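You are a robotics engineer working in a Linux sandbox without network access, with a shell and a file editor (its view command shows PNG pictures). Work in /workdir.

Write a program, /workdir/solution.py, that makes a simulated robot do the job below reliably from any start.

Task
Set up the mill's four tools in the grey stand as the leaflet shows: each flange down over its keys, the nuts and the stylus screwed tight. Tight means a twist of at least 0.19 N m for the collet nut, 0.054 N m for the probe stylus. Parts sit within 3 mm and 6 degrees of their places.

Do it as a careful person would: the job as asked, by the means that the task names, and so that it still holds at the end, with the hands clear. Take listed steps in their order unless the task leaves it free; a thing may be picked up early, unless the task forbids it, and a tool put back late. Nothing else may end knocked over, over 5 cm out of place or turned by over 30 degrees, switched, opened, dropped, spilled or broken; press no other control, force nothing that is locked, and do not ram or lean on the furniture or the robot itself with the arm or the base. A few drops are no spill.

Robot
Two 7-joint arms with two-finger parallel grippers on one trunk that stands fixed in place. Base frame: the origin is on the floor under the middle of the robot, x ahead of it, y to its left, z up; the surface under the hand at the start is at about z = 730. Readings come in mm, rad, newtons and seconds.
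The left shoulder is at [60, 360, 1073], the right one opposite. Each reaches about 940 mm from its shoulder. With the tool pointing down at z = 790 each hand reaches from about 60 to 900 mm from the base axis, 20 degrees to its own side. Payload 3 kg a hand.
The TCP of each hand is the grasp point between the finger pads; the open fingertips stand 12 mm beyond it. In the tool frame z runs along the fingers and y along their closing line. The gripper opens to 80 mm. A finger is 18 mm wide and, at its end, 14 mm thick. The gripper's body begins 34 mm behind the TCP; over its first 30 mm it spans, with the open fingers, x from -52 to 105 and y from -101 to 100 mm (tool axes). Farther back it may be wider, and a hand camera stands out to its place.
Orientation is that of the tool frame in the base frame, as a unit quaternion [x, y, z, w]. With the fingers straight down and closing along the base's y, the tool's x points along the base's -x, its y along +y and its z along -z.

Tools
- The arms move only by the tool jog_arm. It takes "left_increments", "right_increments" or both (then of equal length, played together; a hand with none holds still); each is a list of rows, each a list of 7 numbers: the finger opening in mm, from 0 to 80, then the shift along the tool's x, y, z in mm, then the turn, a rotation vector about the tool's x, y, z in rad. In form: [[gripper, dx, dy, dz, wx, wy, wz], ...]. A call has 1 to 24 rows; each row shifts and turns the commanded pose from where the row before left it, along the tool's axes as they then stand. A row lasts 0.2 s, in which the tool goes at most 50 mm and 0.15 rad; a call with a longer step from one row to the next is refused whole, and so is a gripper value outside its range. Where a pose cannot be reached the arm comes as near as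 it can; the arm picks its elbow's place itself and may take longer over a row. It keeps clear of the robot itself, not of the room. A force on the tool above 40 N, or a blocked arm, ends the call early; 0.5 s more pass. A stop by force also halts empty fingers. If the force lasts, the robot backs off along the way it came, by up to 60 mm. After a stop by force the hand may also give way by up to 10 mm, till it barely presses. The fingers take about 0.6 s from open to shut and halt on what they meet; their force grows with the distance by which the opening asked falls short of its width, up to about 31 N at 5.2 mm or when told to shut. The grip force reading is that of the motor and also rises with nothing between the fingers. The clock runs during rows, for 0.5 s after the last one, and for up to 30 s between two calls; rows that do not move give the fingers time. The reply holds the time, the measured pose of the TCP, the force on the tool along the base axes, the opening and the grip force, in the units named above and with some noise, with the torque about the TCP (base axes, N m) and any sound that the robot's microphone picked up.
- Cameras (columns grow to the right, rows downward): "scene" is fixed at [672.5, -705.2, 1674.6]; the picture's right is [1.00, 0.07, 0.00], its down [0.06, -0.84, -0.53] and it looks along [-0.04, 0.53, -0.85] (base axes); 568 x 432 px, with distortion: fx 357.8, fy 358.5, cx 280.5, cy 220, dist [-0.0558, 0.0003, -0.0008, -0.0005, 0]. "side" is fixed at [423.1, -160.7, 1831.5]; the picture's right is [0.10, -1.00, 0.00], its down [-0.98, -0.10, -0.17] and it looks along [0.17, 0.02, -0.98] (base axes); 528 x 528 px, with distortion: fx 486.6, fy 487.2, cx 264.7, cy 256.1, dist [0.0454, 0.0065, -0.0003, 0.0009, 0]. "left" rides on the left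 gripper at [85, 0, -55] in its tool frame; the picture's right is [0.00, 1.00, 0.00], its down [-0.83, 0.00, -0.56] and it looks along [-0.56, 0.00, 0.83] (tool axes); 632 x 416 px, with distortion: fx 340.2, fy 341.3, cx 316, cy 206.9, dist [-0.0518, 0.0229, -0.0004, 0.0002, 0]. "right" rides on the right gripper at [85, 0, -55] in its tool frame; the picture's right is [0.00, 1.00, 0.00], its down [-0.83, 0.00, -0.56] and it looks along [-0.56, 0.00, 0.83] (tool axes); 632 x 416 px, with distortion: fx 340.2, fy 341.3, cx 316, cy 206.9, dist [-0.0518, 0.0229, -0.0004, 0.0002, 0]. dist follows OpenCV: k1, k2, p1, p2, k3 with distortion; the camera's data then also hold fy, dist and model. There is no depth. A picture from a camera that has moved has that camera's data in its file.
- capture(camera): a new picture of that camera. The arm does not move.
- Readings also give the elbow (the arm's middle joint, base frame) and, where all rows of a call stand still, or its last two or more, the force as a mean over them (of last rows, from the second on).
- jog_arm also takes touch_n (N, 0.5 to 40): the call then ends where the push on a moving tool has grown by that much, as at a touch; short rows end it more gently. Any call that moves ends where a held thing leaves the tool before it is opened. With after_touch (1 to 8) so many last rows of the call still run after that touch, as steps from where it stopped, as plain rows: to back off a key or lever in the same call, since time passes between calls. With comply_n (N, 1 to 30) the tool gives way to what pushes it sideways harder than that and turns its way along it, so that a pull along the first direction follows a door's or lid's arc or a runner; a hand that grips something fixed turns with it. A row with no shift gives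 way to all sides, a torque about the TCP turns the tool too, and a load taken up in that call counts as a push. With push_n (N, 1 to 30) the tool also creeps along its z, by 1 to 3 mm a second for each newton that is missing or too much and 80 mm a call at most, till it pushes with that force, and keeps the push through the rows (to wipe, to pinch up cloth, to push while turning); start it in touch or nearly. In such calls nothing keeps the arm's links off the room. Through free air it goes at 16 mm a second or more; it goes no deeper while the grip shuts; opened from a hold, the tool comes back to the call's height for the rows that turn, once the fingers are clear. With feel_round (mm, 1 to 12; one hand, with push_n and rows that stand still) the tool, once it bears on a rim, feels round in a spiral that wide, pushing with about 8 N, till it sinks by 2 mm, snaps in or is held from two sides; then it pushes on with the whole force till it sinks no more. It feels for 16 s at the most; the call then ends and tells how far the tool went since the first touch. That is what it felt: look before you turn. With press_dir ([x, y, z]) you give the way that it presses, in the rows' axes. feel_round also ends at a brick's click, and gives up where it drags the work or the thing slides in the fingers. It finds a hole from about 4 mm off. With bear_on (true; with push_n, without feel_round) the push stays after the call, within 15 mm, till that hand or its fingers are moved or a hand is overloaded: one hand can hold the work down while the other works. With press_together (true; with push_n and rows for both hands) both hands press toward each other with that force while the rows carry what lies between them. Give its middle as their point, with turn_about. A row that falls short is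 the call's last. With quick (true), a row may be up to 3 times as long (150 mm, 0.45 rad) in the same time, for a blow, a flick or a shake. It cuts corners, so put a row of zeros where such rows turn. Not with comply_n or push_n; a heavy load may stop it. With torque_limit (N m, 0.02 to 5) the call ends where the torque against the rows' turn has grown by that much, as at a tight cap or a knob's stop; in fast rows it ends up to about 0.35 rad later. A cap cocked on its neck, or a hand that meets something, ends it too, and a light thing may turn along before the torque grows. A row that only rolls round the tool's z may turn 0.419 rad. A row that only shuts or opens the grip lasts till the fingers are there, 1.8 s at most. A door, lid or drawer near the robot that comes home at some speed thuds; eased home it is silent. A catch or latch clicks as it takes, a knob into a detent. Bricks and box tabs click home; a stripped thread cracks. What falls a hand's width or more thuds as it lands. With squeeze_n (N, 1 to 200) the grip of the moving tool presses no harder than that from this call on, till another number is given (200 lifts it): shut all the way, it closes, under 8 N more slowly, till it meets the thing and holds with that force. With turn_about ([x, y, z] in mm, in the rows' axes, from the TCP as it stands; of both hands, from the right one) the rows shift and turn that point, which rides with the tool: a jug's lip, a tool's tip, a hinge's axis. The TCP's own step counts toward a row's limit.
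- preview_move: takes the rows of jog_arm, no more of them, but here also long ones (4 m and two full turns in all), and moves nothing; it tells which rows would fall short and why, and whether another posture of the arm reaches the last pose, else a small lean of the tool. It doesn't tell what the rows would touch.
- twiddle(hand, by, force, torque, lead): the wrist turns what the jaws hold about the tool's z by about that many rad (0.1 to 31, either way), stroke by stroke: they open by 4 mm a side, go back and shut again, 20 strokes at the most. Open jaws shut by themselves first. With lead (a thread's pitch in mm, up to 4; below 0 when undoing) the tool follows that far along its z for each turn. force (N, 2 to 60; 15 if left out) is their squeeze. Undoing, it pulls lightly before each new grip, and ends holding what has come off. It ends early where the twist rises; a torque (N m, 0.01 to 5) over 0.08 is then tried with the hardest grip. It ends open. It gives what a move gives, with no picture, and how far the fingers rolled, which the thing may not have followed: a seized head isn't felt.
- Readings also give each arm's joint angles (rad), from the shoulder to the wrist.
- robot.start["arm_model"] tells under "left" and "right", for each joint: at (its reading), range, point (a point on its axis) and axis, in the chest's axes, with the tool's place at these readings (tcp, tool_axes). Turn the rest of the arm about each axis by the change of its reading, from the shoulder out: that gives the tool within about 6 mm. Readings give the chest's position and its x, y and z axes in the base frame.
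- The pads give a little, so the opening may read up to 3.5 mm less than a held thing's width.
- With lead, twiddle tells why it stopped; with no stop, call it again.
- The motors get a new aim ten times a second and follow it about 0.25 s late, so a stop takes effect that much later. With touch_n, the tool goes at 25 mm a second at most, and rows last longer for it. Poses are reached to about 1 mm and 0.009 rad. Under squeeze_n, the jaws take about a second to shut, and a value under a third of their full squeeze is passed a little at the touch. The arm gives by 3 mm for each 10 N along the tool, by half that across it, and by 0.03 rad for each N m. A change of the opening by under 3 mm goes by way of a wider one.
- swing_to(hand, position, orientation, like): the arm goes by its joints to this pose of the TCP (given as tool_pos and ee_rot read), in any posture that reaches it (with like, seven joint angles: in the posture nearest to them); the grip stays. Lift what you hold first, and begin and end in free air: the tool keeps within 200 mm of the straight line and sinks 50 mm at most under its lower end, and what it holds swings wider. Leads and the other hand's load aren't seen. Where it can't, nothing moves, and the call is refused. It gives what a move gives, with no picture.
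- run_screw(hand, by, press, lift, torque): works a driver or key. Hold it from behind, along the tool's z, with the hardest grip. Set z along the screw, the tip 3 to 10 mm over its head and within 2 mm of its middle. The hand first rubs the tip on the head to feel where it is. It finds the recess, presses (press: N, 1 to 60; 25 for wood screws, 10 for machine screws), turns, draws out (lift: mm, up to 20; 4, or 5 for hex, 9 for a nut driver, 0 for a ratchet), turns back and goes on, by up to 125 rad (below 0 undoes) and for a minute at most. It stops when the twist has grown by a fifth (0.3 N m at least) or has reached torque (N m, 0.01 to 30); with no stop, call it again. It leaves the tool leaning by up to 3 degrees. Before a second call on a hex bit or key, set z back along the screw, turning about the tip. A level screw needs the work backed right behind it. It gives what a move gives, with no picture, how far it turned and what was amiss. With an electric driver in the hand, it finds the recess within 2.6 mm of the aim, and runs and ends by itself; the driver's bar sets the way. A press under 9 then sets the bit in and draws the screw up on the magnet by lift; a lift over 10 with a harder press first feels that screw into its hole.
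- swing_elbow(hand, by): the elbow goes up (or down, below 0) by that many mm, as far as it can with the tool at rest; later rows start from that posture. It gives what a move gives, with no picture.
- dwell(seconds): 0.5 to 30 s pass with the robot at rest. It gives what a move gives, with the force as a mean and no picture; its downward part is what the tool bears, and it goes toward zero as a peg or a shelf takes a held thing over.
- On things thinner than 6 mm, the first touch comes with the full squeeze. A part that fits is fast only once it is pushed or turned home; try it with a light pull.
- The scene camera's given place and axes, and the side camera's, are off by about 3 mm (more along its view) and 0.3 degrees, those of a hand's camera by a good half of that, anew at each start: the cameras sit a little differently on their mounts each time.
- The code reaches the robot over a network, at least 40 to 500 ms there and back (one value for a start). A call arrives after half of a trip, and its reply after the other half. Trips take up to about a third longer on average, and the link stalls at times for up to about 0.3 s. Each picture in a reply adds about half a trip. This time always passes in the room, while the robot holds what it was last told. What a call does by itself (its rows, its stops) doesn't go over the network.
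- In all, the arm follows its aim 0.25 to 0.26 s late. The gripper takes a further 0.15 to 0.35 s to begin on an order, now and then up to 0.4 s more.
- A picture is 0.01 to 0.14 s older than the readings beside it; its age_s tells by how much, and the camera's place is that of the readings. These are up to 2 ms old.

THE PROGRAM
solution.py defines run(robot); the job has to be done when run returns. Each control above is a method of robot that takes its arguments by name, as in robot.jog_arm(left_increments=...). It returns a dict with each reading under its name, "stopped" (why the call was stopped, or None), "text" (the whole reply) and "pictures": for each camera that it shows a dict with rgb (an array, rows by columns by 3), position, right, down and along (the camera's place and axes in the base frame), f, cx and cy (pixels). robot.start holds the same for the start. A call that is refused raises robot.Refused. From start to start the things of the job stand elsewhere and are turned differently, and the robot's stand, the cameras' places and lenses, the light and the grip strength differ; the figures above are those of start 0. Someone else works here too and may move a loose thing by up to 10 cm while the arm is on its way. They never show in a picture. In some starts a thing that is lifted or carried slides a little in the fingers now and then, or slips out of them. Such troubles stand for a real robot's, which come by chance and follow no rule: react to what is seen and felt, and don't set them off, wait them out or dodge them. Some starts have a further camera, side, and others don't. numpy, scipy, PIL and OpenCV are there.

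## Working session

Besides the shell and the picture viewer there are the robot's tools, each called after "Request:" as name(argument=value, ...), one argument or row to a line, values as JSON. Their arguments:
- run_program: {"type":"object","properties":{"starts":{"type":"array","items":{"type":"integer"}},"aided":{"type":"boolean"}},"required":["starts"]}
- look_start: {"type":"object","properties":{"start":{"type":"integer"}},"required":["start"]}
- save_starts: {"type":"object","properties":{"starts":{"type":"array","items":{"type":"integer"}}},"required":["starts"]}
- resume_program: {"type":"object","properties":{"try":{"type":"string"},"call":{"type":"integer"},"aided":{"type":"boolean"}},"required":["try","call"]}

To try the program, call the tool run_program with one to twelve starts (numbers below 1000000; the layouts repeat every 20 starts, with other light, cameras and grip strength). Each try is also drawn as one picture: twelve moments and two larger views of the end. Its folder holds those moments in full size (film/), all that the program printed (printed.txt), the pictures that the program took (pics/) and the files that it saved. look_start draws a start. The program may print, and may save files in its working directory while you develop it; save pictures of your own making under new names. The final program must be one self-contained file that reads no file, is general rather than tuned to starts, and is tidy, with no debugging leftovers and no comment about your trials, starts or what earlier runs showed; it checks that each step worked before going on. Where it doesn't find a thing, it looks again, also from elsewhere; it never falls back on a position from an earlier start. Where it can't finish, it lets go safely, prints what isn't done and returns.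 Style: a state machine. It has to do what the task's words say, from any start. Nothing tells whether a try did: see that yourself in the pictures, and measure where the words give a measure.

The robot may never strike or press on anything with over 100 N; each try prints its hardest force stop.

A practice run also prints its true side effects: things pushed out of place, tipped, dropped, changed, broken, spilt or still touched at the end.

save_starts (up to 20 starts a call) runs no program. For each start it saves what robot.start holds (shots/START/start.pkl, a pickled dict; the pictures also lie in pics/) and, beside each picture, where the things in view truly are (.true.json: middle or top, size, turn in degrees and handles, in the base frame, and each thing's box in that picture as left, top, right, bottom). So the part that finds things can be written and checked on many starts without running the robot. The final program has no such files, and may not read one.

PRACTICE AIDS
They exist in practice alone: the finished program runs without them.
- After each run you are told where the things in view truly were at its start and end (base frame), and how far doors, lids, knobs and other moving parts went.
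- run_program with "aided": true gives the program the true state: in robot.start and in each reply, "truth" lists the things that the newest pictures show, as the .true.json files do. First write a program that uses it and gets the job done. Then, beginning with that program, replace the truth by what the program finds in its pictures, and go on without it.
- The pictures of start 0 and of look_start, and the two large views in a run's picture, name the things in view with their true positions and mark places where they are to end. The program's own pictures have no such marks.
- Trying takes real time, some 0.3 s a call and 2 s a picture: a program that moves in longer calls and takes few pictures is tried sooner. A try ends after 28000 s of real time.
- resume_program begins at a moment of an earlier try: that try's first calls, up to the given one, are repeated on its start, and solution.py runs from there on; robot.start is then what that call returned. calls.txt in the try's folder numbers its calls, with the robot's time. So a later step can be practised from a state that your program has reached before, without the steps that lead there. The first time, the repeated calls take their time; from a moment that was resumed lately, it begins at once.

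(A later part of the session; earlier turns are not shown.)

Request:
run_program(
  starts=[1,7,8,9,10,12,13],
  aided=true,
)

```text
start 1: the program ran to its end; ended at 702 s after 470 calls; force stops 0; side effects: none; picture: runs/012_start1/film.png
truly, at the start (base frame, mm): collet chuck middle [559.0, 173.0, 808.0], turned -65.0 degrees; large collet middle [547.0, -512.0, 763.0], turned -90.0 degrees; end mill middle [667.0, -446.0, 771.0], turned -90.0 degrees; collet chuck middle [559.0, 91.0, 808.0], turned -125.0 degrees; medium collet middle [547.0, -570.0, 763.0], turned -90.0 degrees; chamfer mill middle [667.0, -490.0, 769.0], turned -90.0 degrees; collet chuck middle [641.0, 91.0, 808.0], turned -30.0 degrees; small collet middle [547.0, -454.0, 763.0], turned -90.0 degrees; twist drill middle [667.0, -534.0, 774.0], turned -90.0 degrees; touch probe middle [641.0, 173.0, 818.0], turned -75.0 degrees; collet nut middle [596.0, -454.0, 766.0], turned -90.0 degrees; collet nut middle [607.0, -512.0, 766.0], turned -90.0 degrees; collet nut middle [622.0, -581.0, 766.0], turned -86.0 degrees; probe stylus middle [667.0, -578.0, 771.0], turned -90.0 degrees; toe strap middle [581.0, 433.0, 737.0], turned 3.0 degrees; setting block middle [730.0, 418.0, 748.0], turned 0.0 degrees
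truly, at the end (base frame, mm): collet chuck middle [559.0, 173.0, 808.0], turned -65.0 degrees; large collet middle [670.0, -67.0, 878.0], turned -90.0 degrees; end mill middle [667.0, -446.0, 771.0], turned -90.0 degrees; collet chuck middle [670.0, -67.0, 808.0], turned -91.0 degrees; medium collet middle [547.0, -570.0, 763.0], turned -90.0 degrees; chamfer mill middle [667.0, -490.0, 769.0], turned -90.0 degrees; collet chuck middle [641.0, 91.0, 808.0], turned -30.0 degrees; small collet middle [547.0, -454.0, 763.0], turned -90.0 degrees; twist drill middle [667.0, -534.0, 774.0], turned -90.0 degrees; touch probe middle [670.0, -313.0, 818.0], turned -91.0 degrees; collet nut middle [596.0, -454.0, 766.0], turned -90.0 degrees; collet nut middle [670.0, -67.0, 884.0], turned -34.0 degrees; collet nut middle [622.0, -581.0, 766.0], turned -86.0 degrees; probe stylus middle [670.0, -313.0, 919.0], turned -2.0 degrees; toe strap middle [581.0, 505.0, 737.0], turned -2.0 degrees; toe strap middle [581.0, 433.0, 737.0], turned 3.0 degrees
5, 0.04] []
curve yaw 40 0.0 [0.0, 0.04] []
curve yaw 35 0.05 [0.04, 0.05] []
curve yaw 30 0.1 [0.1, 0.09] []
   TRUE curve collet nut [596.0, -454.0, 766.0] -90.0 0 [754.0, 779.0]
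   TRUE curve collet nut [670.0, -67.0, 884.0] -34.0 0 [872.0, 897.0]
   TRUE curve collet nut [622.0, -581.0, 766.0] -86.0 0 [754.0, 779.0]
   TRUE curve probe stylus [670.0, -313.0, 919.0] -2.0 0 [894.0, 943.0]
curve yaw 25 0.03 [0.03, 0.06] []
curve yaw 20 0.05 [0.06, 0.03] []
curve yaw 15 -0.04 [-0.06, -0.05] []
curve yaw 10 0.07 [0.07, 0.02] []
curve yaw 5 0.1 [0.05, 0.06] []
   TRUE curve collet nut [596.0, -454.0, 766.0] -90.0 0 [754.0, 779.0]
   TRUE curve collet nut [670.0, -67.0, 884.0] -34.0 0 [872.0, 897.0]
   TRUE curve collet nut [622.0, -581.0, 766.0] -86.0 0 [754.0, 779.0]
   TRUE curve probe stylus [670.0, -313.0, 919.0] -2.0 0 [894.0, 943.0]
curve yaw 0 0.01 [0.03, 0.02] []
curve yaw -5 -0.01 [-0.02, -0.04] []
curve yaw -10 0.04 [-0.02, 0.02] []
curve yaw -15 0.06 [0.06, 0.03] []
curve yaw -20 0.11 [0.09, 0.12] []
   TRUE curve collet nut [596.0, -454.0, 766.0] -90.0 0 [754.0, 779.0]
   TRUE curve collet nut [670.0, -67.0, 884.0] -34.0 0 [872.0, 897.0]
   TRUE curve collet nut [622.0, -581.0, 766.0] -86.0 0 [754.0, 779.0]
   TRUE curve probe stylus [670.0, -313.0, 919.0] -2.0 0 [894.0, 943.0]
curve yaw -25 0.03 [0.03, 0.05] []
curve yaw -30 0.02 [0.03, 0.0] []
curve yaw -35 0.08 [0.05, 0.02] []
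curve yaw -40 0.1 [0.09, 0.11] []
curve yaw -45 0.08 [0.1, 0.07] []
   TRUE curve collet nut [596.0, -454.0, 766.0] -90.0 0 [754.0, 779.0]
   TRUE curve collet nut [670.0, -67.0, 884.0] -34.0 0 [872.0, 897.0]
   TRUE curve collet nut [622.0, -581.0, 766.0] -86.0 0 [754.0, 779.0]
   TRUE curve probe stylus [670.0, -313.0, 919.0] -2.0 0 [894.0, 943.0]
curve yaw -50 0.01 [0.02, -0.01] []
curve yaw -55 -0.01 [0.02, 0.0] []
curve yaw -60 0.07 [0.03, 0.06] []
curve yaw -65 0.08 [0.07, 0.06] []
curve yaw -70 0.03 [0.08, 0.05] []
   TRUE curve collet nut [596.0, -454.0, 766.0] -90.0 0 [754.0, 779.0]
   TRUE curve collet nut [670.0, -67.0, 884.0] -34.0 0 [872.0, 897.0]
   TRUE curve collet nut [622.0, -581.0, 766.0] -86.0 0 [754.0, 779.0]
   TRUE curve probe stylus [670.0, -313.0, 919.0] -2.0 0 [894.0, 943.0]
 699.9 grip 30 [ 668.8 -312.5  918.6] err [-0.9  0.9  0.9] [ 1.  2. -6.] yaw -70 F [0.0, -0.5, 0.8] T [-0.01, 0.01, 0.02] op 29.8 j7 1.23 
 701.8 go [ 670.1 -312.8  998.6] err [ 0.1 -0.4 -1.4] [-1.  6. -6.] yaw -70 F [0.4, 0.0, -0.7] T [-0.02, 0.02, -0.01] op 29.8 j7 1.257

start 7: the program ran to its end; ended at 593 s after 393 calls; force stops 0; side effects: none; picture: runs/012_start7/film.png
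truly, at the start (base frame, mm): collet chuck middle [559.0, 173.0, 808.0], turned -65.0 degrees; large collet middle [547.0, -512.0, 763.0], turned -90.0 degrees; end mill middle [667.0, -446.0, 771.0], turned -90.0 degrees; collet chuck middle [559.0, 91.0, 808.0], turned -125.0 degrees; medium collet middle [547.0, -570.0, 763.0], turned -90.0 degrees; chamfer mill middle [667.0, -490.0, 769.0], turned -90.0 degrees; collet chuck middle [641.0, 91.0, 808.0], turned -30.0 degrees; small collet middle [547.0, -454.0, 763.0], turned -90.0 degrees; twist drill middle [667.0, -534.0, 774.0], turned -90.0 degrees; touch probe middle [641.0, 173.0, 818.0], turned -75.0 degrees; collet nut middle [601.0, -446.0, 766.0], turned -89.0 degrees; collet nut middle [601.0, -508.0, 766.0], turned -96.0 degrees; collet nut middle [600.0, -583.0, 766.0], turned -92.0 degrees; probe stylus middle [667.0, -578.0, 771.0], turned -90.0 degrees; toe strap middle [581.0, 433.0, 737.0], turned 3.0 degrees; setting block middle [730.0, 418.0, 748.0], turned 0.0 degrees
truly, at the end (base frame, mm): collet chuck middle [559.0, 173.0, 808.0], turned -65.0 degrees; large collet middle [670.0, -66.0, 878.0], turned -90.0 degrees; end mill middle [667.0, -446.0, 771.0], turned -90.0 degrees; collet chuck middle [670.0, -66.0, 808.0], turned -90.0 degrees; medium collet middle [547.0, -570.0, 763.0], turned -90.0 degrees; chamfer mill middle [667.0, -490.0, 769.0], turned -90.0 degrees; collet chuck middle [641.0, 91.0, 808.0], turned -30.0 degrees; small collet middle [547.0, -454.0, 763.0], turned -90.0 degrees; twist drill middle [667.0, -534.0, 774.0], turned -90.0 degrees; touch probe middle [670.0, -312.0, 818.0], turned -91.0 degrees; collet nut middle [601.0, -446.0, 766.0], turned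 -89.0 degrees; collet nut middle [670.0, -66.0, 884.0], turned -38.0 degrees; collet nut middle [600.0, -583.0, 766.0], turned -92.0 degrees; probe stylus middle [670.0, -312.0, 919.0], turned -24.0 degrees; leaflet middle [928.0, -121.0, 863.0], turned -93.0 degrees; toe strap middle [581.0, 505.0, 737.0], turned -2.0 degrees
 yaw 40 -0.02 [-0.02, -0.07] []
curve yaw 35 0.02 [0.1, 0.09] []
curve yaw 30 0.1 [0.09, 0.12] []
   TRUE curve collet nut [601.0, -446.0, 766.0] -89.0 0 [754.0, 779.0]
   TRUE curve collet nut [670.0, -66.0, 884.0] -38.0 0 [872.0, 897.0]
   TRUE curve collet nut [600.0, -583.0, 766.0] -92.0 0 [754.0, 779.0]
   TRUE curve probe stylus [670.0, -312.0, 919.0] -24.0 0 [894.0, 943.0]
curve yaw 25 0.05 [0.03, 0.04] []
curve yaw 20 0.0 [-0.02, 0.04] []
curve yaw 15 -0.04 [-0.05, -0.01] []
curve yaw 10 0.04 [0.05, 0.04] []
curve yaw 5 0.18 [0.07, 0.11] []
   TRUE curve collet nut [601.0, -446.0, 766.0] -89.0 0 [754.0, 779.0]
   TRUE curve collet nut [670.0, -66.0, 884.0] -38.0 0 [872.0, 897.0]
   TRUE curve collet nut [600.0, -583.0, 766.0] -92.0 0 [754.0, 779.0]
   TRUE curve probe stylus [670.0, -312.0, 919.0] -24.0 0 [894.0, 943.0]
curve yaw 0 0.02 [0.0, 0.0] []
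curve yaw -5 -0.06 [-0.06, -0.07] []
curve yaw -10 0.08 [0.1, 0.08] []
curve yaw -15 0.09 [0.07, 0.09] []
curve yaw -20 0.01 [0.05, 0.04] []
   TRUE curve collet nut [601.0, -446.0, 766.0] -89.0 0 [754.0, 779.0]
   TRUE curve collet nut [670.0, -66.0, 884.0] -38.0 0 [872.0, 897.0]
   TRUE curve collet nut [600.0, -583.0, 766.0] -92.0 0 [754.0, 779.0]
   TRUE curve probe stylus [670.0, -312.0, 919.0] -24.0 0 [894.0, 943.0]
curve yaw -25 -0.02 [0.0, -0.02] []
curve yaw -30 -0.03 [-0.01, 0.01] []
curve yaw -35 0.09 [0.06, 0.06] []
curve yaw -40 0.19 [0.07, 0.06] []
curve yaw -45 0.01 [-0.01, -0.02] []
   TRUE curve collet nut [601.0, -446.0, 766.0] -89.0 0 [754.0, 779.0]
   TRUE curve collet nut [670.0, -66.0, 884.0] -38.0 0 [872.0, 897.0]
   TRUE curve collet nut [600.0, -583.0, 766.0] -92.0 0 [754.0, 779.0]
   TRUE curve probe stylus [670.0, -312.0, 919.0] -24.0 0 [894.0, 943.0]
curve yaw -50 -0.05 [-0.04, -0.04] []
curve yaw -55 0.09 [0.05, 0.11] []
curve yaw -60 0.08 [0.06, 0.07] []
curve yaw -65 0.0 [0.04, 0.04] []
curve yaw -70 -0.04 [0.03, -0.03] []
   TRUE curve collet nut [601.0, -446.0, 766.0] -89.0 0 [754.0, 779.0]
   TRUE curve collet nut [670.0, -66.0, 884.0] -38.0 0 [872.0, 897.0]
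   TRUE curve collet nut [600.0, -583.0, 766.0] -92.0 0 [754.0, 779.0]
   TRUE curve probe stylus [670.0, -312.0, 919.0] -23.0 0 [894.0, 943.0]
 591.7 grip 30 [ 670.3 -312.6  918. ] err [ 0.1 -0.6 -0.3] [-2.  1.  1.] yaw -70 F [0.8, 0.0, 0.0] T [-0.02, 0.01, 0.01] op 30.3 j7 1.241 
 592.9 go [ 670.9 -314.3  999.3] err [ 0.9 -1.9 -0.7] [ 1.  2. -1.] yaw -70 F [-0.3, 0.6, -0.7] T [0.03, -0.01, 0.0] op 30.3 j7 1.258

start 8: the program ran to its end; ended at 322 s after 149 calls; force stops 4, the hardest at 40 N; side effects: tl collet1 on the floor; tl stylus on the floor; picture: runs/012_start8/film.png
truly, at the start (base frame, mm): collet chuck middle [559.0, 173.0, 808.0], turned -65.0 degrees; large collet middle [547.0, -512.0, 763.0], turned -90.0 degrees; end mill middle [667.0, -446.0, 771.0], turned -90.0 degrees; collet chuck middle [559.0, 91.0, 808.0], turned -125.0 degrees; medium collet middle [547.0, -570.0, 763.0], turned -90.0 degrees; chamfer mill middle [667.0, -490.0, 769.0], turned -90.0 degrees; collet chuck middle [641.0, 91.0, 808.0], turned -30.0 degrees; small collet middle [547.0, -454.0, 763.0], turned -90.0 degrees; twist drill middle [667.0, -534.0, 774.0], turned -90.0 degrees; touch probe middle [641.0, 173.0, 818.0], turned -75.0 degrees; collet nut middle [610.0, -445.0, 766.0], turned -90.0 degrees; collet nut middle [602.0, -513.0, 766.0], turned -89.0 degrees; collet nut middle [614.0, -575.0, 766.0], turned -80.0 degrees; probe stylus middle [667.0, -578.0, 771.0], turned -90.0 degrees; toe strap middle [581.0, 433.0, 737.0], turned 3.0 degrees; setting block middle [730.0, 418.0, 748.0], turned 0.0 degrees
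truly, at the end (base frame, mm): collet chuck middle [548.0, -229.0, 760.0], turned -68.0 degrees; large collet middle [581.0, 21.0, 747.0], turned -149.0 degrees; end mill middle [816.0, -234.0, 738.0], turned -16.0 degrees; collet chuck middle [579.0, -331.0, 756.0], turned -8.0 degrees; medium collet middle [240.0, 385.0, 12.0], turned 18.0 degrees; chamfer mill middle [583.0, -206.0, 736.0], turned 178.0 degrees; collet chuck middle [512.0, -121.0, 757.0], turned -33.0 degrees; small collet middle [545.0, 16.0, 742.0], turned 59.0 degrees; twist drill middle [825.0, -266.0, 734.0], turned 171.0 degrees; touch probe middle [531.0, -17.0, 762.0], turned -81.0 degrees; collet nut middle [566.0, -50.0, 742.0], turned -172.0 degrees; collet nut middle [560.0, -142.0, 742.0], turned -178.0 degrees; collet nut middle [528.0, -390.0, 742.0], turned -173.0 degrees; probe stylus middle [551.0, -59.0, 7.0], turned 148.0 degrees; toe strap middle [581.0, 505.0, 737.0], turned -2.0 degrees; toe strap middle [581.0, 433.0, 737.0], turned 3.0 degrees
, 0.02, 0.02] op 62.6 j7 -0.218 
LANDED DH1 chuck ([547.0, -191.0, 760.0], 81.0, 84, [709.0, 811.0])
 280.9 go [644.2  89.7 947. ] err [ 3.2 -1.3 -3. ] [-2.  2. -2.] yaw 0 F [0.2, -0.3, 0.7] T [0.01, -0.03, 0.0] op 62.6 j7 0.271 
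 284.7 go [643.6  89.7 874.2] err [ 2.6 -1.3 -1.8] [ 0.  2. -2.] yaw 0 F [-1.0, 0.5, 0.2] T [0.02, -0.01, 0.06] op 62.6 j7 0.253 
 286.5 grip 0 [643.6  90.5 874.4] err [ 2.6 -0.5 -1.6] [-2.  2. -2.] yaw 0 F [-0.9, 2.2, 0.3] T [-0.1, -0.15, 0.03] op 31.5 j7 0.255 
 288.2 go [643.9  89.9 969.5] err [ 2.9 -1.1 -3.5] [ 0.  2. -2.] yaw 0 F [0.3, -0.8, -11.1] T [0.0, 0.0, 0.02] op 31.5 j7 0.278 
 290.7 go [ 600.1 -100.   881.5] err [ 0.1  0.  -3.5] [2. 0. 0.] yaw 0 F [0.0, 0.8, -9.3] T [-0.03, -0.08, 0.0] op 31.6 j7 -0.131 
 292.2 drop [ 601.2 -163.2  882.6] err [ 1.2 -0.2 -2.4] [ 2.  0. -2.] yaw 0 F [-0.4, 0.4, 0.2] T [-0.02, 0.0, -0.03] op 61.2 j7 -0.248 
 294.6 after [ 601.3 -163.5  882.5] err [ 1.3 -0.5 -2.5] [ 0.  0. -2.] yaw 0 F [-0.4, -0.1, 1.0] T [0.03, 0.0, 0.0] op 61.2 j7 -0.246 ['heard: thud, thud']
 296.9 go [ 561.  -251.9 1047.7] err [ 1.  -1.9 -2.3] [-1. -1. -8.] yaw 0 F [0.3, 0.4, 0.4] T [0.03, 0.0, 0.01] op 61.2 j7 -0.211 
LANDED DH2 chuck ([548.0, -229.0, 760.0], -68.0, 84, [713.0, 807.0])
 301.2 go [642.6 172.9 947.6] err [ 1.6 -0.1 -2.4] [-2. -2. -4.] yaw 0 F [1.0, 0.2, 0.0] T [0.0, 0.01, 0.03] op 61.2 j7 0.496 
 305.1 go [643.2 171.7 873.1] err [ 2.2 -1.3 -2.9] [-2. -2. -4.] yaw 0 F [1.4, 0.3, -0.3] T [0.02, 0.01, 0.02] op 61.2 j7 0.473 
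 307.1 grip 0 [643.1 172.7 873.5] err [ 2.1 -0.3 -2.5] [-6. -2. -4.] yaw 0 F [2.5, 2.9, 0.6] T [-0.09, 0.02, -0.05] op 43.7 j7 0.476 
 309.5 go [643.8 173.4 970.8] err [ 2.8  0.4 -2.2] [-4. -2. -4.] yaw 0 F [0.2, 0.2, -9.7] T [0.0, -0.02, 0.0] op 43.7 j7 0.525 
 311.6 go [643.8  90.3 970.8] err [ 2.8 -0.7 -2.2] [-4. -2. -4.] yaw 0 F [-0.3, -0.5, -10.6] T [-0.02, -0.02, -0.01] op 43.7 j7 0.288 
 314.1 go [602.1 -20.9 882.3] err [ 2.1 -0.9 -2.7] [-4. -2. -4.] yaw 0 F [0.1, 0.7, -11.2] T [0.0, -0.04, -0.01] op 43.7 j7 0.023 
 316.1 drop [602.5 -83.1 882.7] err [ 2.5 -0.1 -2.3] [-4. -2. -2.] yaw 0 F [0.1, 0.6, -0.3] T [0.05, -0.03, 0.01] op 61.4 j7 -0.094 
 318.6 after [602.5 -83.1 882.5] err [ 2.5 -0.1 -2.5] [-4. -2. -2.] yaw 0 F [0.8, -0.6, -0.4] T [0.02, 0.0, 0.01] op 61.4 j7 -0.094 
 321.1 go [ 560.5 -250.2 1048.7] err [ 0.5 -0.2 -1.3] [ 4. -1. -1.] yaw 0 F [-0.4, -1.0, 0.3] T [0.02, -0.03, -0.01] op 61.4 j7 -0.209 
LANDED DH3 probe ([531.0, -17.0, 762.0], -81.0, 90, [718.0, 805.0])

start 9: the program ran to its end; ended at 325 s after 149 calls; force stops 2, the hardest at 40 N; side effects: tl bit0 on the floor; picture: runs/012_start9/film.png
truly, at the start (base frame, mm): collet chuck middle [559.0, 173.0, 808.0], turned -65.0 degrees; large collet middle [547.0, -512.0, 763.0], turned -90.0 degrees; end mill middle [667.0, -446.0, 771.0], turned -90.0 degrees; collet chuck middle [559.0, 91.0, 808.0], turned -125.0 degrees; medium collet middle [547.0, -570.0, 763.0], turned -90.0 degrees; chamfer mill middle [667.0, -490.0, 769.0], turned -90.0 degrees; collet chuck middle [641.0, 91.0, 808.0], turned -30.0 degrees; small collet middle [547.0, -454.0, 763.0], turned -90.0 degrees; twist drill middle [667.0, -534.0, 774.0], turned -90.0 degrees; touch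 probe middle [641.0, 173.0, 818.0], turned -75.0 degrees; collet nut middle [613.0, -444.0, 766.0], turned -88.0 degrees; collet nut middle [619.0, -511.0, 766.0], turned -93.0 degrees; collet nut middle [607.0, -579.0, 766.0], turned -92.0 degrees; probe stylus middle [667.0, -578.0, 771.0], turned -90.0 degrees; toe strap middle [581.0, 433.0, 737.0], turned 3.0 degrees; setting block middle [730.0, 418.0, 748.0], turned 0.0 degrees
truly, at the end (base frame, mm): collet chuck middle [596.0, -243.0, 757.0], turned 38.0 degrees; large collet middle [660.0, -168.0, 741.0], turned -123.0 degrees; end mill middle [328.0, -262.0, 8.0], turned 178.0 degrees; collet chuck middle [551.0, -342.0, 756.0], turned -107.0 degrees; medium collet middle [586.0, -180.0, 747.0], turned -90.0 degrees; chamfer mill middle [628.0, -208.0, 736.0], turned 145.0 degrees; collet chuck middle [550.0, -134.0, 757.0], turned -31.0 degrees; small collet middle [575.0, -317.0, 747.0], turned -109.0 degrees; twist drill middle [681.0, -295.0, 734.0], turned -172.0 degrees; touch probe middle [435.0, 24.0, 762.0], turned -11.0 degrees; collet nut middle [543.0, 1.0, 742.0], turned -72.0 degrees; collet nut middle [631.0, -156.0, 750.0], turned -104.0 degrees; collet nut middle [656.0, -388.0, 746.0], turned 161.0 degrees; probe stylus middle [605.0, -209.0, 737.0], turned -15.0 degrees; toe strap middle [581.0, 505.0, 737.0], turned -2.0 degrees; toe strap middle [581.0, 433.0, 737.0], turned 3.0 degrees
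 62.4 j7 -0.19 
LANDED DH1 chuck ([594.0, -241.0, 756.0], 39.0, 76, [697.0, 816.0])
 286.1 go [643.   89.5 948.8] err [ 2.  -1.5 -1.2] [ 0.  2. -2.] yaw 0 F [-0.8, -0.1, 0.4] T [0.0, 0.0, -0.03] op 62.4 j7 0.284 
 290.0 go [645.7  87.5 874.8] err [ 4.7 -3.5 -1.2] [ 2.  0. -4.] yaw 0 F [-0.6, -0.5, -0.7] T [0.0, -0.01, -0.03] op 62.4 j7 0.253 
 292.1 grip 0 [645.   90.2 875.5] err [ 4.  -0.8 -0.5] [ 4. -2. -4.] yaw 0 F [1.6, 5.6, 0.0] T [-0.08, -0.03, -0.06] op 31.7 j7 0.257 
 293.9 go [645.8  89.  972.1] err [ 4.8 -2.  -0.9] [ 2.  0. -2.] yaw 0 F [0.0, -0.3, -11.1] T [0.02, -0.07, -0.01] op 31.7 j7 0.29 
 296.2 go [ 603.  -102.6  974.2] err [ 3.  -2.6  1.2] [ 4.  0. -2.] yaw 0 F [-0.8, 0.0, -9.4] T [-0.07, -0.02, -0.03] op 31.7 j7 -0.038 
 298.2 drop [ 603.7 -164.3  972.7] err [ 3.7 -1.3 -0.3] [ 2.  0. -2.] yaw 0 F [-0.3, -0.3, 0.2] T [0.01, 0.0, 0.02] op 61.6 j7 -0.138 
 300.7 after [ 603.7 -164.3  972.7] err [ 3.7 -1.3 -0.3] [ 2.  0. -2.] yaw 0 F [-0.6, 0.4, -0.2] T [-0.03, 0.01, 0.0] op 61.6 j7 -0.138 
 302.7 go [ 562.  -254.2 1048.6] err [ 2.  -4.2 -1.4] [ 2. -1. -2.] yaw 0 F [-0.9, 0.4, -0.4] T [-0.01, -0.04, 0.02] op 61.6 j7 -0.178 
LANDED DH2 chuck ([551.0, -342.0, 756.0], -107.0, 76, [701.0, 812.0])
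 307.0 go [646.7 167.4 947.1] err [ 5.7 -5.6 -2.9] [-2. -2. -2.] yaw 0 F [-0.9, -0.1, -0.1] T [-0.01, -0.01, 0.03] op 61.6 j7 0.492 
 310.9 go [645.3 168.6 873.4] err [ 4.3 -4.4 -2.6] [ 0. -2. -2.] yaw 0 F [0.3, 0.7, 0.5] T [0.03, -0.01, 0.02] op 61.6 j7 0.471 
 312.9 grip 0 [644.6 171.8 874.9] err [ 3.6 -1.2 -1.1] [ 8. -2. -2.] yaw 0 F [2.9, 7.4, 0.1] T [0.06, -0.02, 0.02] op 43.4 j7 0.475 
 314.7 go [645.5 168.  971.3] err [ 4.5 -5.  -1.7] [ 2.  0. -6.] yaw 0 F [-0.4, 0.1, -11.2] T [-0.01, -0.01, 0.0] op 43.4 j7 0.499 
 316.2 go [644.5  86.1 969.7] err [ 3.5 -4.9 -3.3] [ 2. -2. -6.] yaw 0 F [0.3, 0.1, -11.2] T [0.05, -0.05, -0.04] op 43.2 j7 0.291 
 318.2 go [603.7 -24.7 971.2] err [ 3.7 -4.7 -1.8] [ 4.  0. -4.] yaw 0 F [0.2, 0.3, -11.1] T [-0.04, -0.04, -0.01] op 43.2 j7 0.101 
 319.9 drop [603.3 -86.5 972. ] err [ 3.3 -3.5 -1. ] [ 2. -2. -4.] yaw 0 F [0.0, -0.4, 0.1] T [0.02, -0.01, 0.05] op 62.5 j7 -0.002 ['heard: thud']
 322.3 after [603.3 -86.4 972. ] err [ 3.3 -3.4 -1. ] [ 2. -2. -4.] yaw 0 F [-0.2, -1.6, 0.8] T [-0.02, -0.01, 0.0] op 62.5 j7 0.0 
 324.5 go [ 562.5 -255.2 1047.7] err [ 2.5 -5.2 -2.3] [ 3. -1. -4.] yaw 0 F [-0.1, -0.6, 0.4] T [0.01, -0.02, 0.0] op 62.5 j7 -0.169 
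LANDED DH3 probe ([435.0, 24.0, 762.0], -11.0, 90, [718.0, 805.0])

start 10: the program ran to its end; ended at 323 s after 149 calls; force stops 0; side effects: tl bit0 on the floor; picture: runs/012_start10/film.png
truly, at the start (base frame, mm): collet chuck middle [559.0, 173.0, 808.0], turned -65.0 degrees; large collet middle [547.0, -512.0, 763.0], turned -90.0 degrees; end mill middle [667.0, -446.0, 771.0], turned -90.0 degrees; collet chuck middle [559.0, 91.0, 808.0], turned -125.0 degrees; medium collet middle [547.0, -570.0, 763.0], turned -90.0 degrees; chamfer mill middle [667.0, -490.0, 769.0], turned -90.0 degrees; collet chuck middle [641.0, 91.0, 808.0], turned -30.0 degrees; small collet middle [547.0, -454.0, 763.0], turned -90.0 degrees; twist drill middle [667.0, -534.0, 774.0], turned -90.0 degrees; touch probe middle [641.0, 173.0, 818.0], turned -75.0 degrees; collet nut middle [601.0, -452.0, 766.0], turned -89.0 degrees; collet nut middle [612.0, -516.0, 766.0], turned -85.0 degrees; collet nut middle [603.0, -586.0, 766.0], turned -89.0 degrees; probe stylus middle [667.0, -578.0, 771.0], turned -90.0 degrees; toe strap middle [581.0, 433.0, 737.0], turned 3.0 degrees; setting block middle [730.0, 418.0, 748.0], turned 0.0 degrees
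truly, at the end (base frame, mm): collet chuck middle [574.0, -294.0, 757.0], turned -119.0 degrees; large collet middle [547.0, -518.0, 765.0], turned -55.0 degrees; end mill middle [849.0, 56.0, 8.0], turned -26.0 degrees; collet chuck middle [540.0, -360.0, 757.0], turned -113.0 degrees; medium collet middle [607.0, -172.0, 741.0], turned -6.0 degrees; chamfer mill middle [147.0, -51.0, 52.0], turned -25.0 degrees; collet chuck middle [594.0, -214.0, 757.0], turned 71.0 degrees; small collet middle [576.0, -335.0, 742.0], turned -103.0 degrees; twist drill middle [678.0, -305.0, 734.0], turned -172.0 degrees; touch probe middle [598.0, -50.0, 838.0], turned -75.0 degrees; collet nut middle [588.0, -40.0, 742.0], turned -172.0 degrees; collet nut middle [611.0, -74.0, 742.0], turned -164.0 degrees; collet nut middle [655.0, -285.0, 750.0], turned 16.0 degrees; probe stylus middle [698.0, -277.0, 736.0], turned 101.0 degrees; toe strap middle [581.0, 505.0, 737.0], turned -2.0 degrees; toe strap middle [581.0, 433.0, 737.0], turned 3.0 degrees
01, 0.02] op 62.4 j7 -0.19 
LANDED DH1 chuck ([576.0, -288.0, 757.0], -120.0, 76, [706.0, 807.0])
 283.6 go [641.1  92.6 947.3] err [ 0.1  1.6 -2.7] [-4. -2.  0.] yaw 0 F [-0.2, -0.2, -0.4] T [-0.03, 0.03, -0.01] op 62.4 j7 0.283 
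 287.4 go [640.7  91.9 875.3] err [-0.3  0.9 -0.7] [-2. -2.  0.] yaw 0 F [-0.6, -0.7, -0.6] T [-0.02, 0.02, 0.01] op 62.4 j7 0.264 
 289.6 grip 0 [640.8  91.5 875.1] err [-0.2  0.5 -0.9] [ 0. -2.  0.] yaw 0 F [0.7, 0.5, 0.6] T [-0.15, -0.02, 0.03] op 31.5 j7 0.262 
 291.3 go [640.8  89.7 968.3] err [-0.2 -1.3 -4.7] [-2.  0.  0.] yaw 0 F [-0.4, 0.2, -10.6] T [0.0, 0.0, 0.02] op 31.5 j7 0.284 
 294.4 go [600.  -97.3 971.1] err [ 0.   2.7 -1.9] [ 0. -2.  0.] yaw 0 F [0.7, -0.2, -9.9] T [0.01, 0.01, 0.01] op 31.5 j7 -0.033 
 296.0 drop [ 600.8 -139.4  971.6] err [ 0.8  2.6 -1.4] [ 0. -4.  0.] yaw 0 F [-0.2, 1.1, 0.1] T [-0.05, 0.0, -0.02] op 61.7 j7 -0.108 
 298.4 after [ 601.  -140.   971.2] err [ 1.   2.  -1.8] [ 0. -2.  0.] yaw 0 F [0.1, 0.2, 0.4] T [0.02, 0.0, 0.01] op 61.7 j7 -0.106 ['heard: thud, thud']
 300.3 go [ 563.5 -243.8 1046.6] err [ 3.5  6.2 -3.4] [ 0. -1.  0.] yaw 0 F [0.5, -0.3, 0.6] T [0.02, 0.03, -0.01] op 61.7 j7 -0.178 
LANDED DH2 chuck ([574.0, -294.0, 757.0], -119.0, 76, [702.0, 812.0])
 304.3 go [641.  175.3 946.2] err [ 0.   2.3 -3.8] [-2.  0.  4.] yaw 0 F [-0.2, 0.2, 0.2] T [0.02, 0.01, 0.03] op 61.7 j7 0.501 
 308.2 go [641.  175.8 873.1] err [ 0.   2.8 -2.9] [0. 0. 4.] yaw 0 F [0.1, -0.8, -0.3] T [0.01, 0.0, -0.02] op 61.7 j7 0.485 
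 310.3 grip 0 [641.8 173.9 873.6] err [ 0.8  0.9 -2.4] [-2.  0. -2.] yaw 0 F [-1.6, -4.6, 0.6] T [0.12, -0.01, 0.04] op 43.6 j7 0.485 
 312.0 go [642.  173.3 969.1] err [ 1.   0.3 -3.9] [ 0.  0. -2.] yaw 0 F [-0.1, -0.2, -11.2] T [-0.03, 0.02, -0.02] op 43.6 j7 0.511 
 313.5 go [642.2  94.3 971.4] err [ 1.2  3.3 -1.6] [ 0. -2.  0.] yaw 0 F [0.2, 0.8, -9.8] T [0.04, 0.02, -0.04] op 43.6 j7 0.307 
 315.7 go [600.7 -15.7 969. ] err [ 0.7  4.3 -4. ] [2. 0. 0.] yaw 0 F [0.5, 0.1, -10.1] T [0.01, -0.04, 0.0] op 43.6 j7 0.101 
 317.7 drop [600.5 -60.1 969.1] err [ 0.5  1.9 -3.9] [ 2. -2. -2.] yaw 0 F [-0.7, 0.1, 1.4] T [-0.02, 0.03, -0.03] op 61.3 j7 0.037 
 320.1 after [600.5 -60.  969. ] err [ 0.5  2.  -4. ] [ 2. -2. -2.] yaw 0 F [0.0, -0.9, -0.3] T [0.0, 0.03, -0.05] op 61.3 j7 0.037 
 322.4 go [ 557.7 -249.2 1047.9] err [-2.3  0.8 -2.1] [ 6. -3.  1.] yaw 0 F [0.3, 0.7, 0.2] T [-0.01, -0.01, 0.0] op 61.3 j7 -0.169 
LANDED DH3 probe ([598.0, -50.0, 838.0], -75.0, 0, [755.0, 921.0])

start 12: the program ran to its end; ended at 292 s after 149 calls; force stops 0; side effects: tl nut1 on the floor; tl probe was dropped, not set down; tl chuck2 was dropped, not set down; tl nut2 was dropped, not set down; tl chuck0 was dropped, not set down; picture: runs/012_start12/film.png
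truly, at the start (base frame, mm): collet chuck middle [559.0, 173.0, 808.0], turned -65.0 degrees; large collet middle [547.0, -512.0, 763.0], turned -90.0 degrees; end mill middle [667.0, -446.0, 771.0], turned -90.0 degrees; collet chuck middle [559.0, 91.0, 808.0], turned -125.0 degrees; medium collet middle [547.0, -570.0, 763.0], turned -90.0 degrees; chamfer mill middle [667.0, -490.0, 769.0], turned -90.0 degrees; collet chuck middle [641.0, 91.0, 808.0], turned -30.0 degrees; small collet middle [547.0, -454.0, 763.0], turned -90.0 degrees; twist drill middle [667.0, -534.0, 774.0], turned -90.0 degrees; touch probe middle [641.0, 173.0, 818.0], turned -75.0 degrees; collet nut middle [610.0, -449.0, 766.0], turned -87.0 degrees; collet nut middle [602.0, -511.0, 766.0], turned -92.0 degrees; collet nut middle [602.0, -573.0, 766.0], turned -87.0 degrees; probe stylus middle [667.0, -578.0, 771.0], turned -90.0 degrees; setting block middle [730.0, 418.0, 748.0], turned 0.0 degrees; toe strap middle [581.0, 433.0, 737.0], turned 3.0 degrees
truly, at the end (base frame, mm): collet chuck middle [686.0, -133.0, 757.0], turned 175.0 degrees; large collet middle [686.0, 12.0, 743.0], turned -37.0 degrees; end mill middle [644.0, -57.0, 832.0], turned -179.0 degrees; collet chuck middle [520.0, -386.0, 757.0], turned 105.0 degrees; medium collet middle [844.0, -142.0, 742.0], turned 64.0 degrees; chamfer mill middle [636.0, -263.0, 830.0], turned 35.0 degrees; collet chuck middle [517.0, -144.0, 757.0], turned 56.0 degrees; small collet middle [638.0, -295.0, 841.0], turned -89.0 degrees; twist drill middle [645.0, -384.0, 734.0], turned 94.0 degrees; touch probe middle [447.0, -1.0, 762.0], turned 14.0 degrees; collet nut middle [635.0, 13.0, 745.0], turned 151.0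 degrees; collet nut middle [-651.0, -740.0, 12.0], turned -67.0 degrees; collet nut middle [654.0, -398.0, 754.0], turned 58.0 degrees; probe stylus middle [709.0, -332.0, 737.0], turned -48.0 degrees; toe strap middle [581.0, 505.0, 737.0], turned -2.0 degrees; toe strap middle [581.0, 433.0, 737.0], turned 3.0 degrees

LANDED DH1 chuck ([629.0, -163.0, 757.0], -133.0, 76, [696.0, 817.0])
 254.8 go [641.8  88.8 950.3] err [ 0.8 -2.2  0.3] [2. 0. 2.] yaw 0 F [-0.7, -0.1, -0.3] T [-0.01, -0.03, 0.02] op 62.5 j7 0.312 
 258.6 go [643.3  88.9 874.1] err [ 2.3 -2.1 -1.9] [0. 0. 0.] yaw 0 F [-0.4, -0.1, -0.1] T [0.0, 0.05, -0.01] op 62.5 j7 0.293 
 260.2 grip 0 [642.6  91.  874.5] err [ 1.6  0.  -1.5] [ 6. -4.  2.] yaw 0 F [3.4, 4.9, -0.6] T [-0.01, 0.0, -0.06] op 31.6 j7 0.293 
 261.7 go [642.5  90.2 970.1] err [ 1.5 -0.8 -2.9] [2. 0. 2.] yaw 0 F [0.3, 1.1, -10.7] T [-0.01, 0.01, 0.0] op 31.6 j7 0.328 
 263.9 go [ 602.1 -103.2  969.7] err [ 2.1 -3.2 -3.3] [4. 0. 4.] yaw 0 F [0.1, -1.0, -10.6] T [-0.01, 0.01, 0.03] op 31.6 j7 0.021 
 265.7 drop [ 601.3 -166.1  971.5] err [ 1.3 -3.1 -1.5] [4. 0. 2.] yaw 0 F [0.3, 1.8, -0.8] T [-0.02, 0.01, 0.01] op 61.7 j7 -0.059 ['heard: thud, thud']
 267.9 after [ 601.3 -166.   971.4] err [ 1.3 -3.  -1.6] [4. 0. 2.] yaw 0 F [0.0, 0.7, 0.0] T [0.04, 0.02, -0.03] op 61.7 j7 -0.059 
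 270.4 go [ 559.9 -251.7 1047.8] err [-0.1 -1.7 -2.2] [-2. -3. -2.] yaw 0 F [-0.5, 0.2, 0.2] T [-0.01, 0.01, 0.03] op 61.7 j7 -0.08 
LANDED DH2 chuck ([685.0, -130.0, 757.0], 171.0, 76, [705.0, 809.0])
 274.2 go [643.2 170.4 946.3] err [ 2.2 -2.6 -3.7] [-2. -2. -2.] yaw 0 F [-0.3, -0.2, -0.1] T [0.0, -0.03, -0.02] op 61.7 j7 0.52 
 277.9 go [642.  170.3 872.2] err [ 1.  -2.7 -3.8] [ 0. -4. -2.] yaw 0 F [-0.1, 0.6, -0.1] T [-0.05, 0.02, 0.02] op 61.7 j7 0.49 
 279.7 grip 0 [641.8 172.9 872.6] err [ 0.8 -0.1 -3.4] [ 0. -2.  0.] yaw 0 F [2.2, 6.4, -0.9] T [0.02, -0.06, -0.04] op 43.8 j7 0.497 
 282.0 go [643.2 171.  971.3] err [ 2.2 -2.  -1.7] [-4.  0.  0.] yaw 0 F [0.1, -0.1, -10.8] T [0.01, 0.0, -0.01] op 43.8 j7 0.539 
 283.1 go [642.8  90.4 970.6] err [ 1.8 -0.6 -2.4] [-2.  0.  0.] yaw 0 F [-1.2, 0.3, -10.8] T [-0.02, 0.0, 0.02] op 43.8 j7 0.335 
 285.1 go [601.5 -21.5 971.5] err [ 1.5 -1.5 -1.5] [-4.  0.  0.] yaw 0 F [0.1, -0.2, -11.1] T [-0.01, 0.0, -0.01] op 43.8 j7 0.171 
 286.9 drop [602.2 -84.8 969.7] err [ 2.2 -1.8 -3.3] [-4.  0.  0.] yaw 0 F [-0.1, 0.7, 0.8] T [-0.02, -0.03, 0.0] op 61.4 j7 0.072 ['heard: thud']
 289.2 after [602.2 -84.8 969.6] err [ 2.2 -1.8 -3.4] [-4.  0.  0.] yaw 0 F [0.4, -0.9, 0.2] T [0.02, -0.01, -0.03] op 61.4 j7 0.072 ['heard: thud']
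 291.1 go [ 561.5 -252.  1046.8] err [ 1.5 -2.  -3.2] [-1. -7. -4.] yaw 0 F [-0.2, -1.2, -0.1] T [0.07, -0.01, -0.03] op 61.4 j7 -0.052 
LANDED DH3 probe ([447.0, -1.0, 762.0], 14.0, 90, [718.0, 805.0])

start 13: the program ran to its end; ended at 339 s after 151 calls; force stops 4, the hardest at 57 N; side effects: none; picture: runs/012_start13/film.png
truly, at the start (base frame, mm): collet chuck middle [559.0, 173.0, 808.0], turned -65.0 degrees; large collet middle [547.0, -512.0, 763.0], turned -90.0 degrees; end mill middle [667.0, -446.0, 771.0], turned -90.0 degrees; collet chuck middle [559.0, 91.0, 808.0], turned -125.0 degrees; medium collet middle [547.0, -570.0, 763.0], turned -90.0 degrees; chamfer mill middle [667.0, -490.0, 769.0], turned -90.0 degrees; collet chuck middle [641.0, 91.0, 808.0], turned -30.0 degrees; small collet middle [547.0, -454.0, 763.0], turned -90.0 degrees; twist drill middle [667.0, -534.0, 774.0], turned -90.0 degrees; touch probe middle [641.0, 173.0, 818.0], turned -75.0 degrees; collet nut middle [607.0, -448.0, 766.0], turned -90.0 degrees; collet nut middle [600.0, -506.0, 766.0], turned -87.0 degrees; collet nut middle [605.0, -570.0, 766.0], turned -87.0 degrees; probe stylus middle [667.0, -578.0, 771.0], turned -90.0 degrees; toe strap middle [581.0, 433.0, 737.0], turned 3.0 degrees; setting block middle [730.0, 418.0, 748.0], turned 0.0 degrees
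truly, at the end (base frame, mm): collet chuck middle [555.0, -225.0, 757.0], turned -78.0 degrees; large collet middle [545.0, -4.0, 742.0], turned -153.0 degrees; end mill middle [812.0, -112.0, 738.0], turned 176.0 degrees; collet chuck middle [521.0, -363.0, 758.0], turned -84.0 degrees; medium collet middle [599.0, -166.0, 741.0], turned -20.0 degrees; chamfer mill middle [588.0, -192.0, 736.0], turned -113.0 degrees; collet chuck middle [608.0, -129.0, 757.0], turned -66.0 degrees; small collet middle [110.0, -181.0, 57.0], turned 77.0 degrees; twist drill middle [555.0, -339.0, 734.0], turned -179.0 degrees; touch probe middle [557.0, -45.0, 783.0], turned -97.0 degrees; collet nut middle [542.0, -44.0, 742.0], turned 179.0 degrees; collet nut middle [544.0, -157.0, 742.0], turned 175.0 degrees; collet nut middle [600.0, -384.0, 751.0], turned 12.0 degrees; probe stylus middle [552.0, -259.0, 737.0], turned -174.0 degrees; toe strap middle [581.0, 505.0, 737.0], turned -2.0 degrees; toe strap middle [581.0, 433.0, 737.0], turned 3.0 degrees
 [-0.8, 0.0, 0.0] T [0.03, 0.01, 0.0] op 62.5 j7 -0.239 
LANDED DH1 chuck ([555.0, -225.0, 757.0], -78.0, 76, [698.0, 816.0])
 297.1 go [643.7  89.5 952.3] err [ 2.7 -1.5  2.3] [ 2. -2. -4.] yaw 0 F [0.4, -0.7, 0.0] T [0.0, -0.01, -0.01] op 62.5 j7 0.264 
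 300.9 go [641.8  91.8 878.8] err [0.8 0.8 2.8] [ 4. -2. -4.] yaw 0 F [-0.2, 0.1, 1.4] T [0.02, 0.01, -0.01] op 62.5 j7 0.241 
 303.1 grip 0 [641.6  91.3 879. ] err [0.6 0.3 3. ] [ 2. -4. -6.] yaw 0 F [0.3, -0.9, 1.0] T [-0.35, 0.02, -0.04] op 31.4 j7 0.243 
 304.8 go [639.6  89.6 974. ] err [-1.4 -1.4  1. ] [ 2.  0. -6.] yaw 0 F [0.1, -0.8, -10.1] T [0.0, 0.0, 0.04] op 31.3 j7 0.271 
 308.3 go [ 600.1 -100.7  887.6] err [ 0.1 -0.7  2.6] [ 4. -2. -4.] yaw 0 F [0.0, 0.3, -9.8] T [-0.03, 0.0, 0.02] op 31.3 j7 -0.14 
 309.8 drop [ 598.7 -142.7  885.5] err [-1.3 -0.7  0.5] [ 4. -2. -2.] yaw 0 F [0.1, 0.8, -0.8] T [-0.03, 0.05, 0.01] op 62.6 j7 -0.227 
 312.2 after [ 598.5 -143.1  884.7] err [-1.5 -1.1 -0.3] [ 2. -2. -4.] yaw 0 F [-0.1, -0.1, 0.3] T [-0.03, 0.02, 0.06] op 62.6 j7 -0.225 
 314.6 go [ 557.9 -247.6 1051. ] err [-2.1  2.4  1. ] [-1. -5. -6.] yaw 0 F [-0.5, -0.1, 0.5] T [0.0, 0.0, 0.02] op 62.6 j7 -0.232 
LANDED DH2 chuck ([608.0, -129.0, 757.0], -66.0, 76, [697.0, 816.0])
 318.7 go [641.4 170.4 949.1] err [ 0.4 -2.6 -0.9] [-2. -2. -6.] yaw 0 F [0.7, -0.4, -0.7] T [0.03, 0.0, 0.01] op 62.6 j7 0.478 
 322.5 go [642.4 173.1 875.5] err [ 1.4  0.1 -0.5] [ 0. -2. -6.] yaw 0 F [0.0, 0.3, 1.2] T [0.04, 0.01, -0.02] op 62.6 j7 0.469 
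 324.6 grip 0 [642.2 173.2 875.6] err [ 1.2  0.2 -0.4] [ 0. -2. -6.] yaw 0 F [-0.7, 0.6, -0.3] T [-0.18, -0.05, -0.05] op 43.8 j7 0.469 
 326.3 go [641.3 174.1 972.9] err [ 0.3  1.1 -0.1] [ 0. -4. -4.] yaw 0 F [0.3, 0.4, -10.1] T [0.02, 0.01, -0.01] op 43.8 j7 0.501 
 327.8 go [641.2  89.2 974.2] err [ 0.2 -1.8  1.2] [-2. -4. -6.] yaw 0 F [-0.6, -0.1, -10.2] T [-0.02, 0.0, -0.01] op 43.4 j7 0.276 
 330.7 go [600.3 -18.6 886. ] err [0.3 1.4 1. ] [ 4. -2. -4.] yaw 0 F [-0.1, 0.0, -10.1] T [0.01, 0.01, 0.02] op 43.4 j7 0.012 
 332.7 drop [600.  -60.3 884.6] err [ 0.   1.7 -0.4] [ 2. -2. -4.] yaw 0 F [0.1, -0.5, 0.5] T [0.01, 0.0, 0.0] op 61.5 j7 -0.07 
 335.1 after [600.  -60.2 884.5] err [ 0.   1.8 -0.5] [ 2. -2. -4.] yaw 0 F [-1.0, 0.0, 0.0] T [-0.01, 0.01, 0.01] op 61.5 j7 -0.07 
 337.8 go [ 558.8 -247.1 1050.2] err [-1.2  2.9  0.2] [ 6. -3. -1.] yaw 0 F [0.5, 0.8, 0.5] T [0.01, 0.02, 0.01] op 61.5 j7 -0.229 
LANDED DH3 probe ([557.0, -45.0, 783.0], -97.0, 82, [731.0, 835.0])
```

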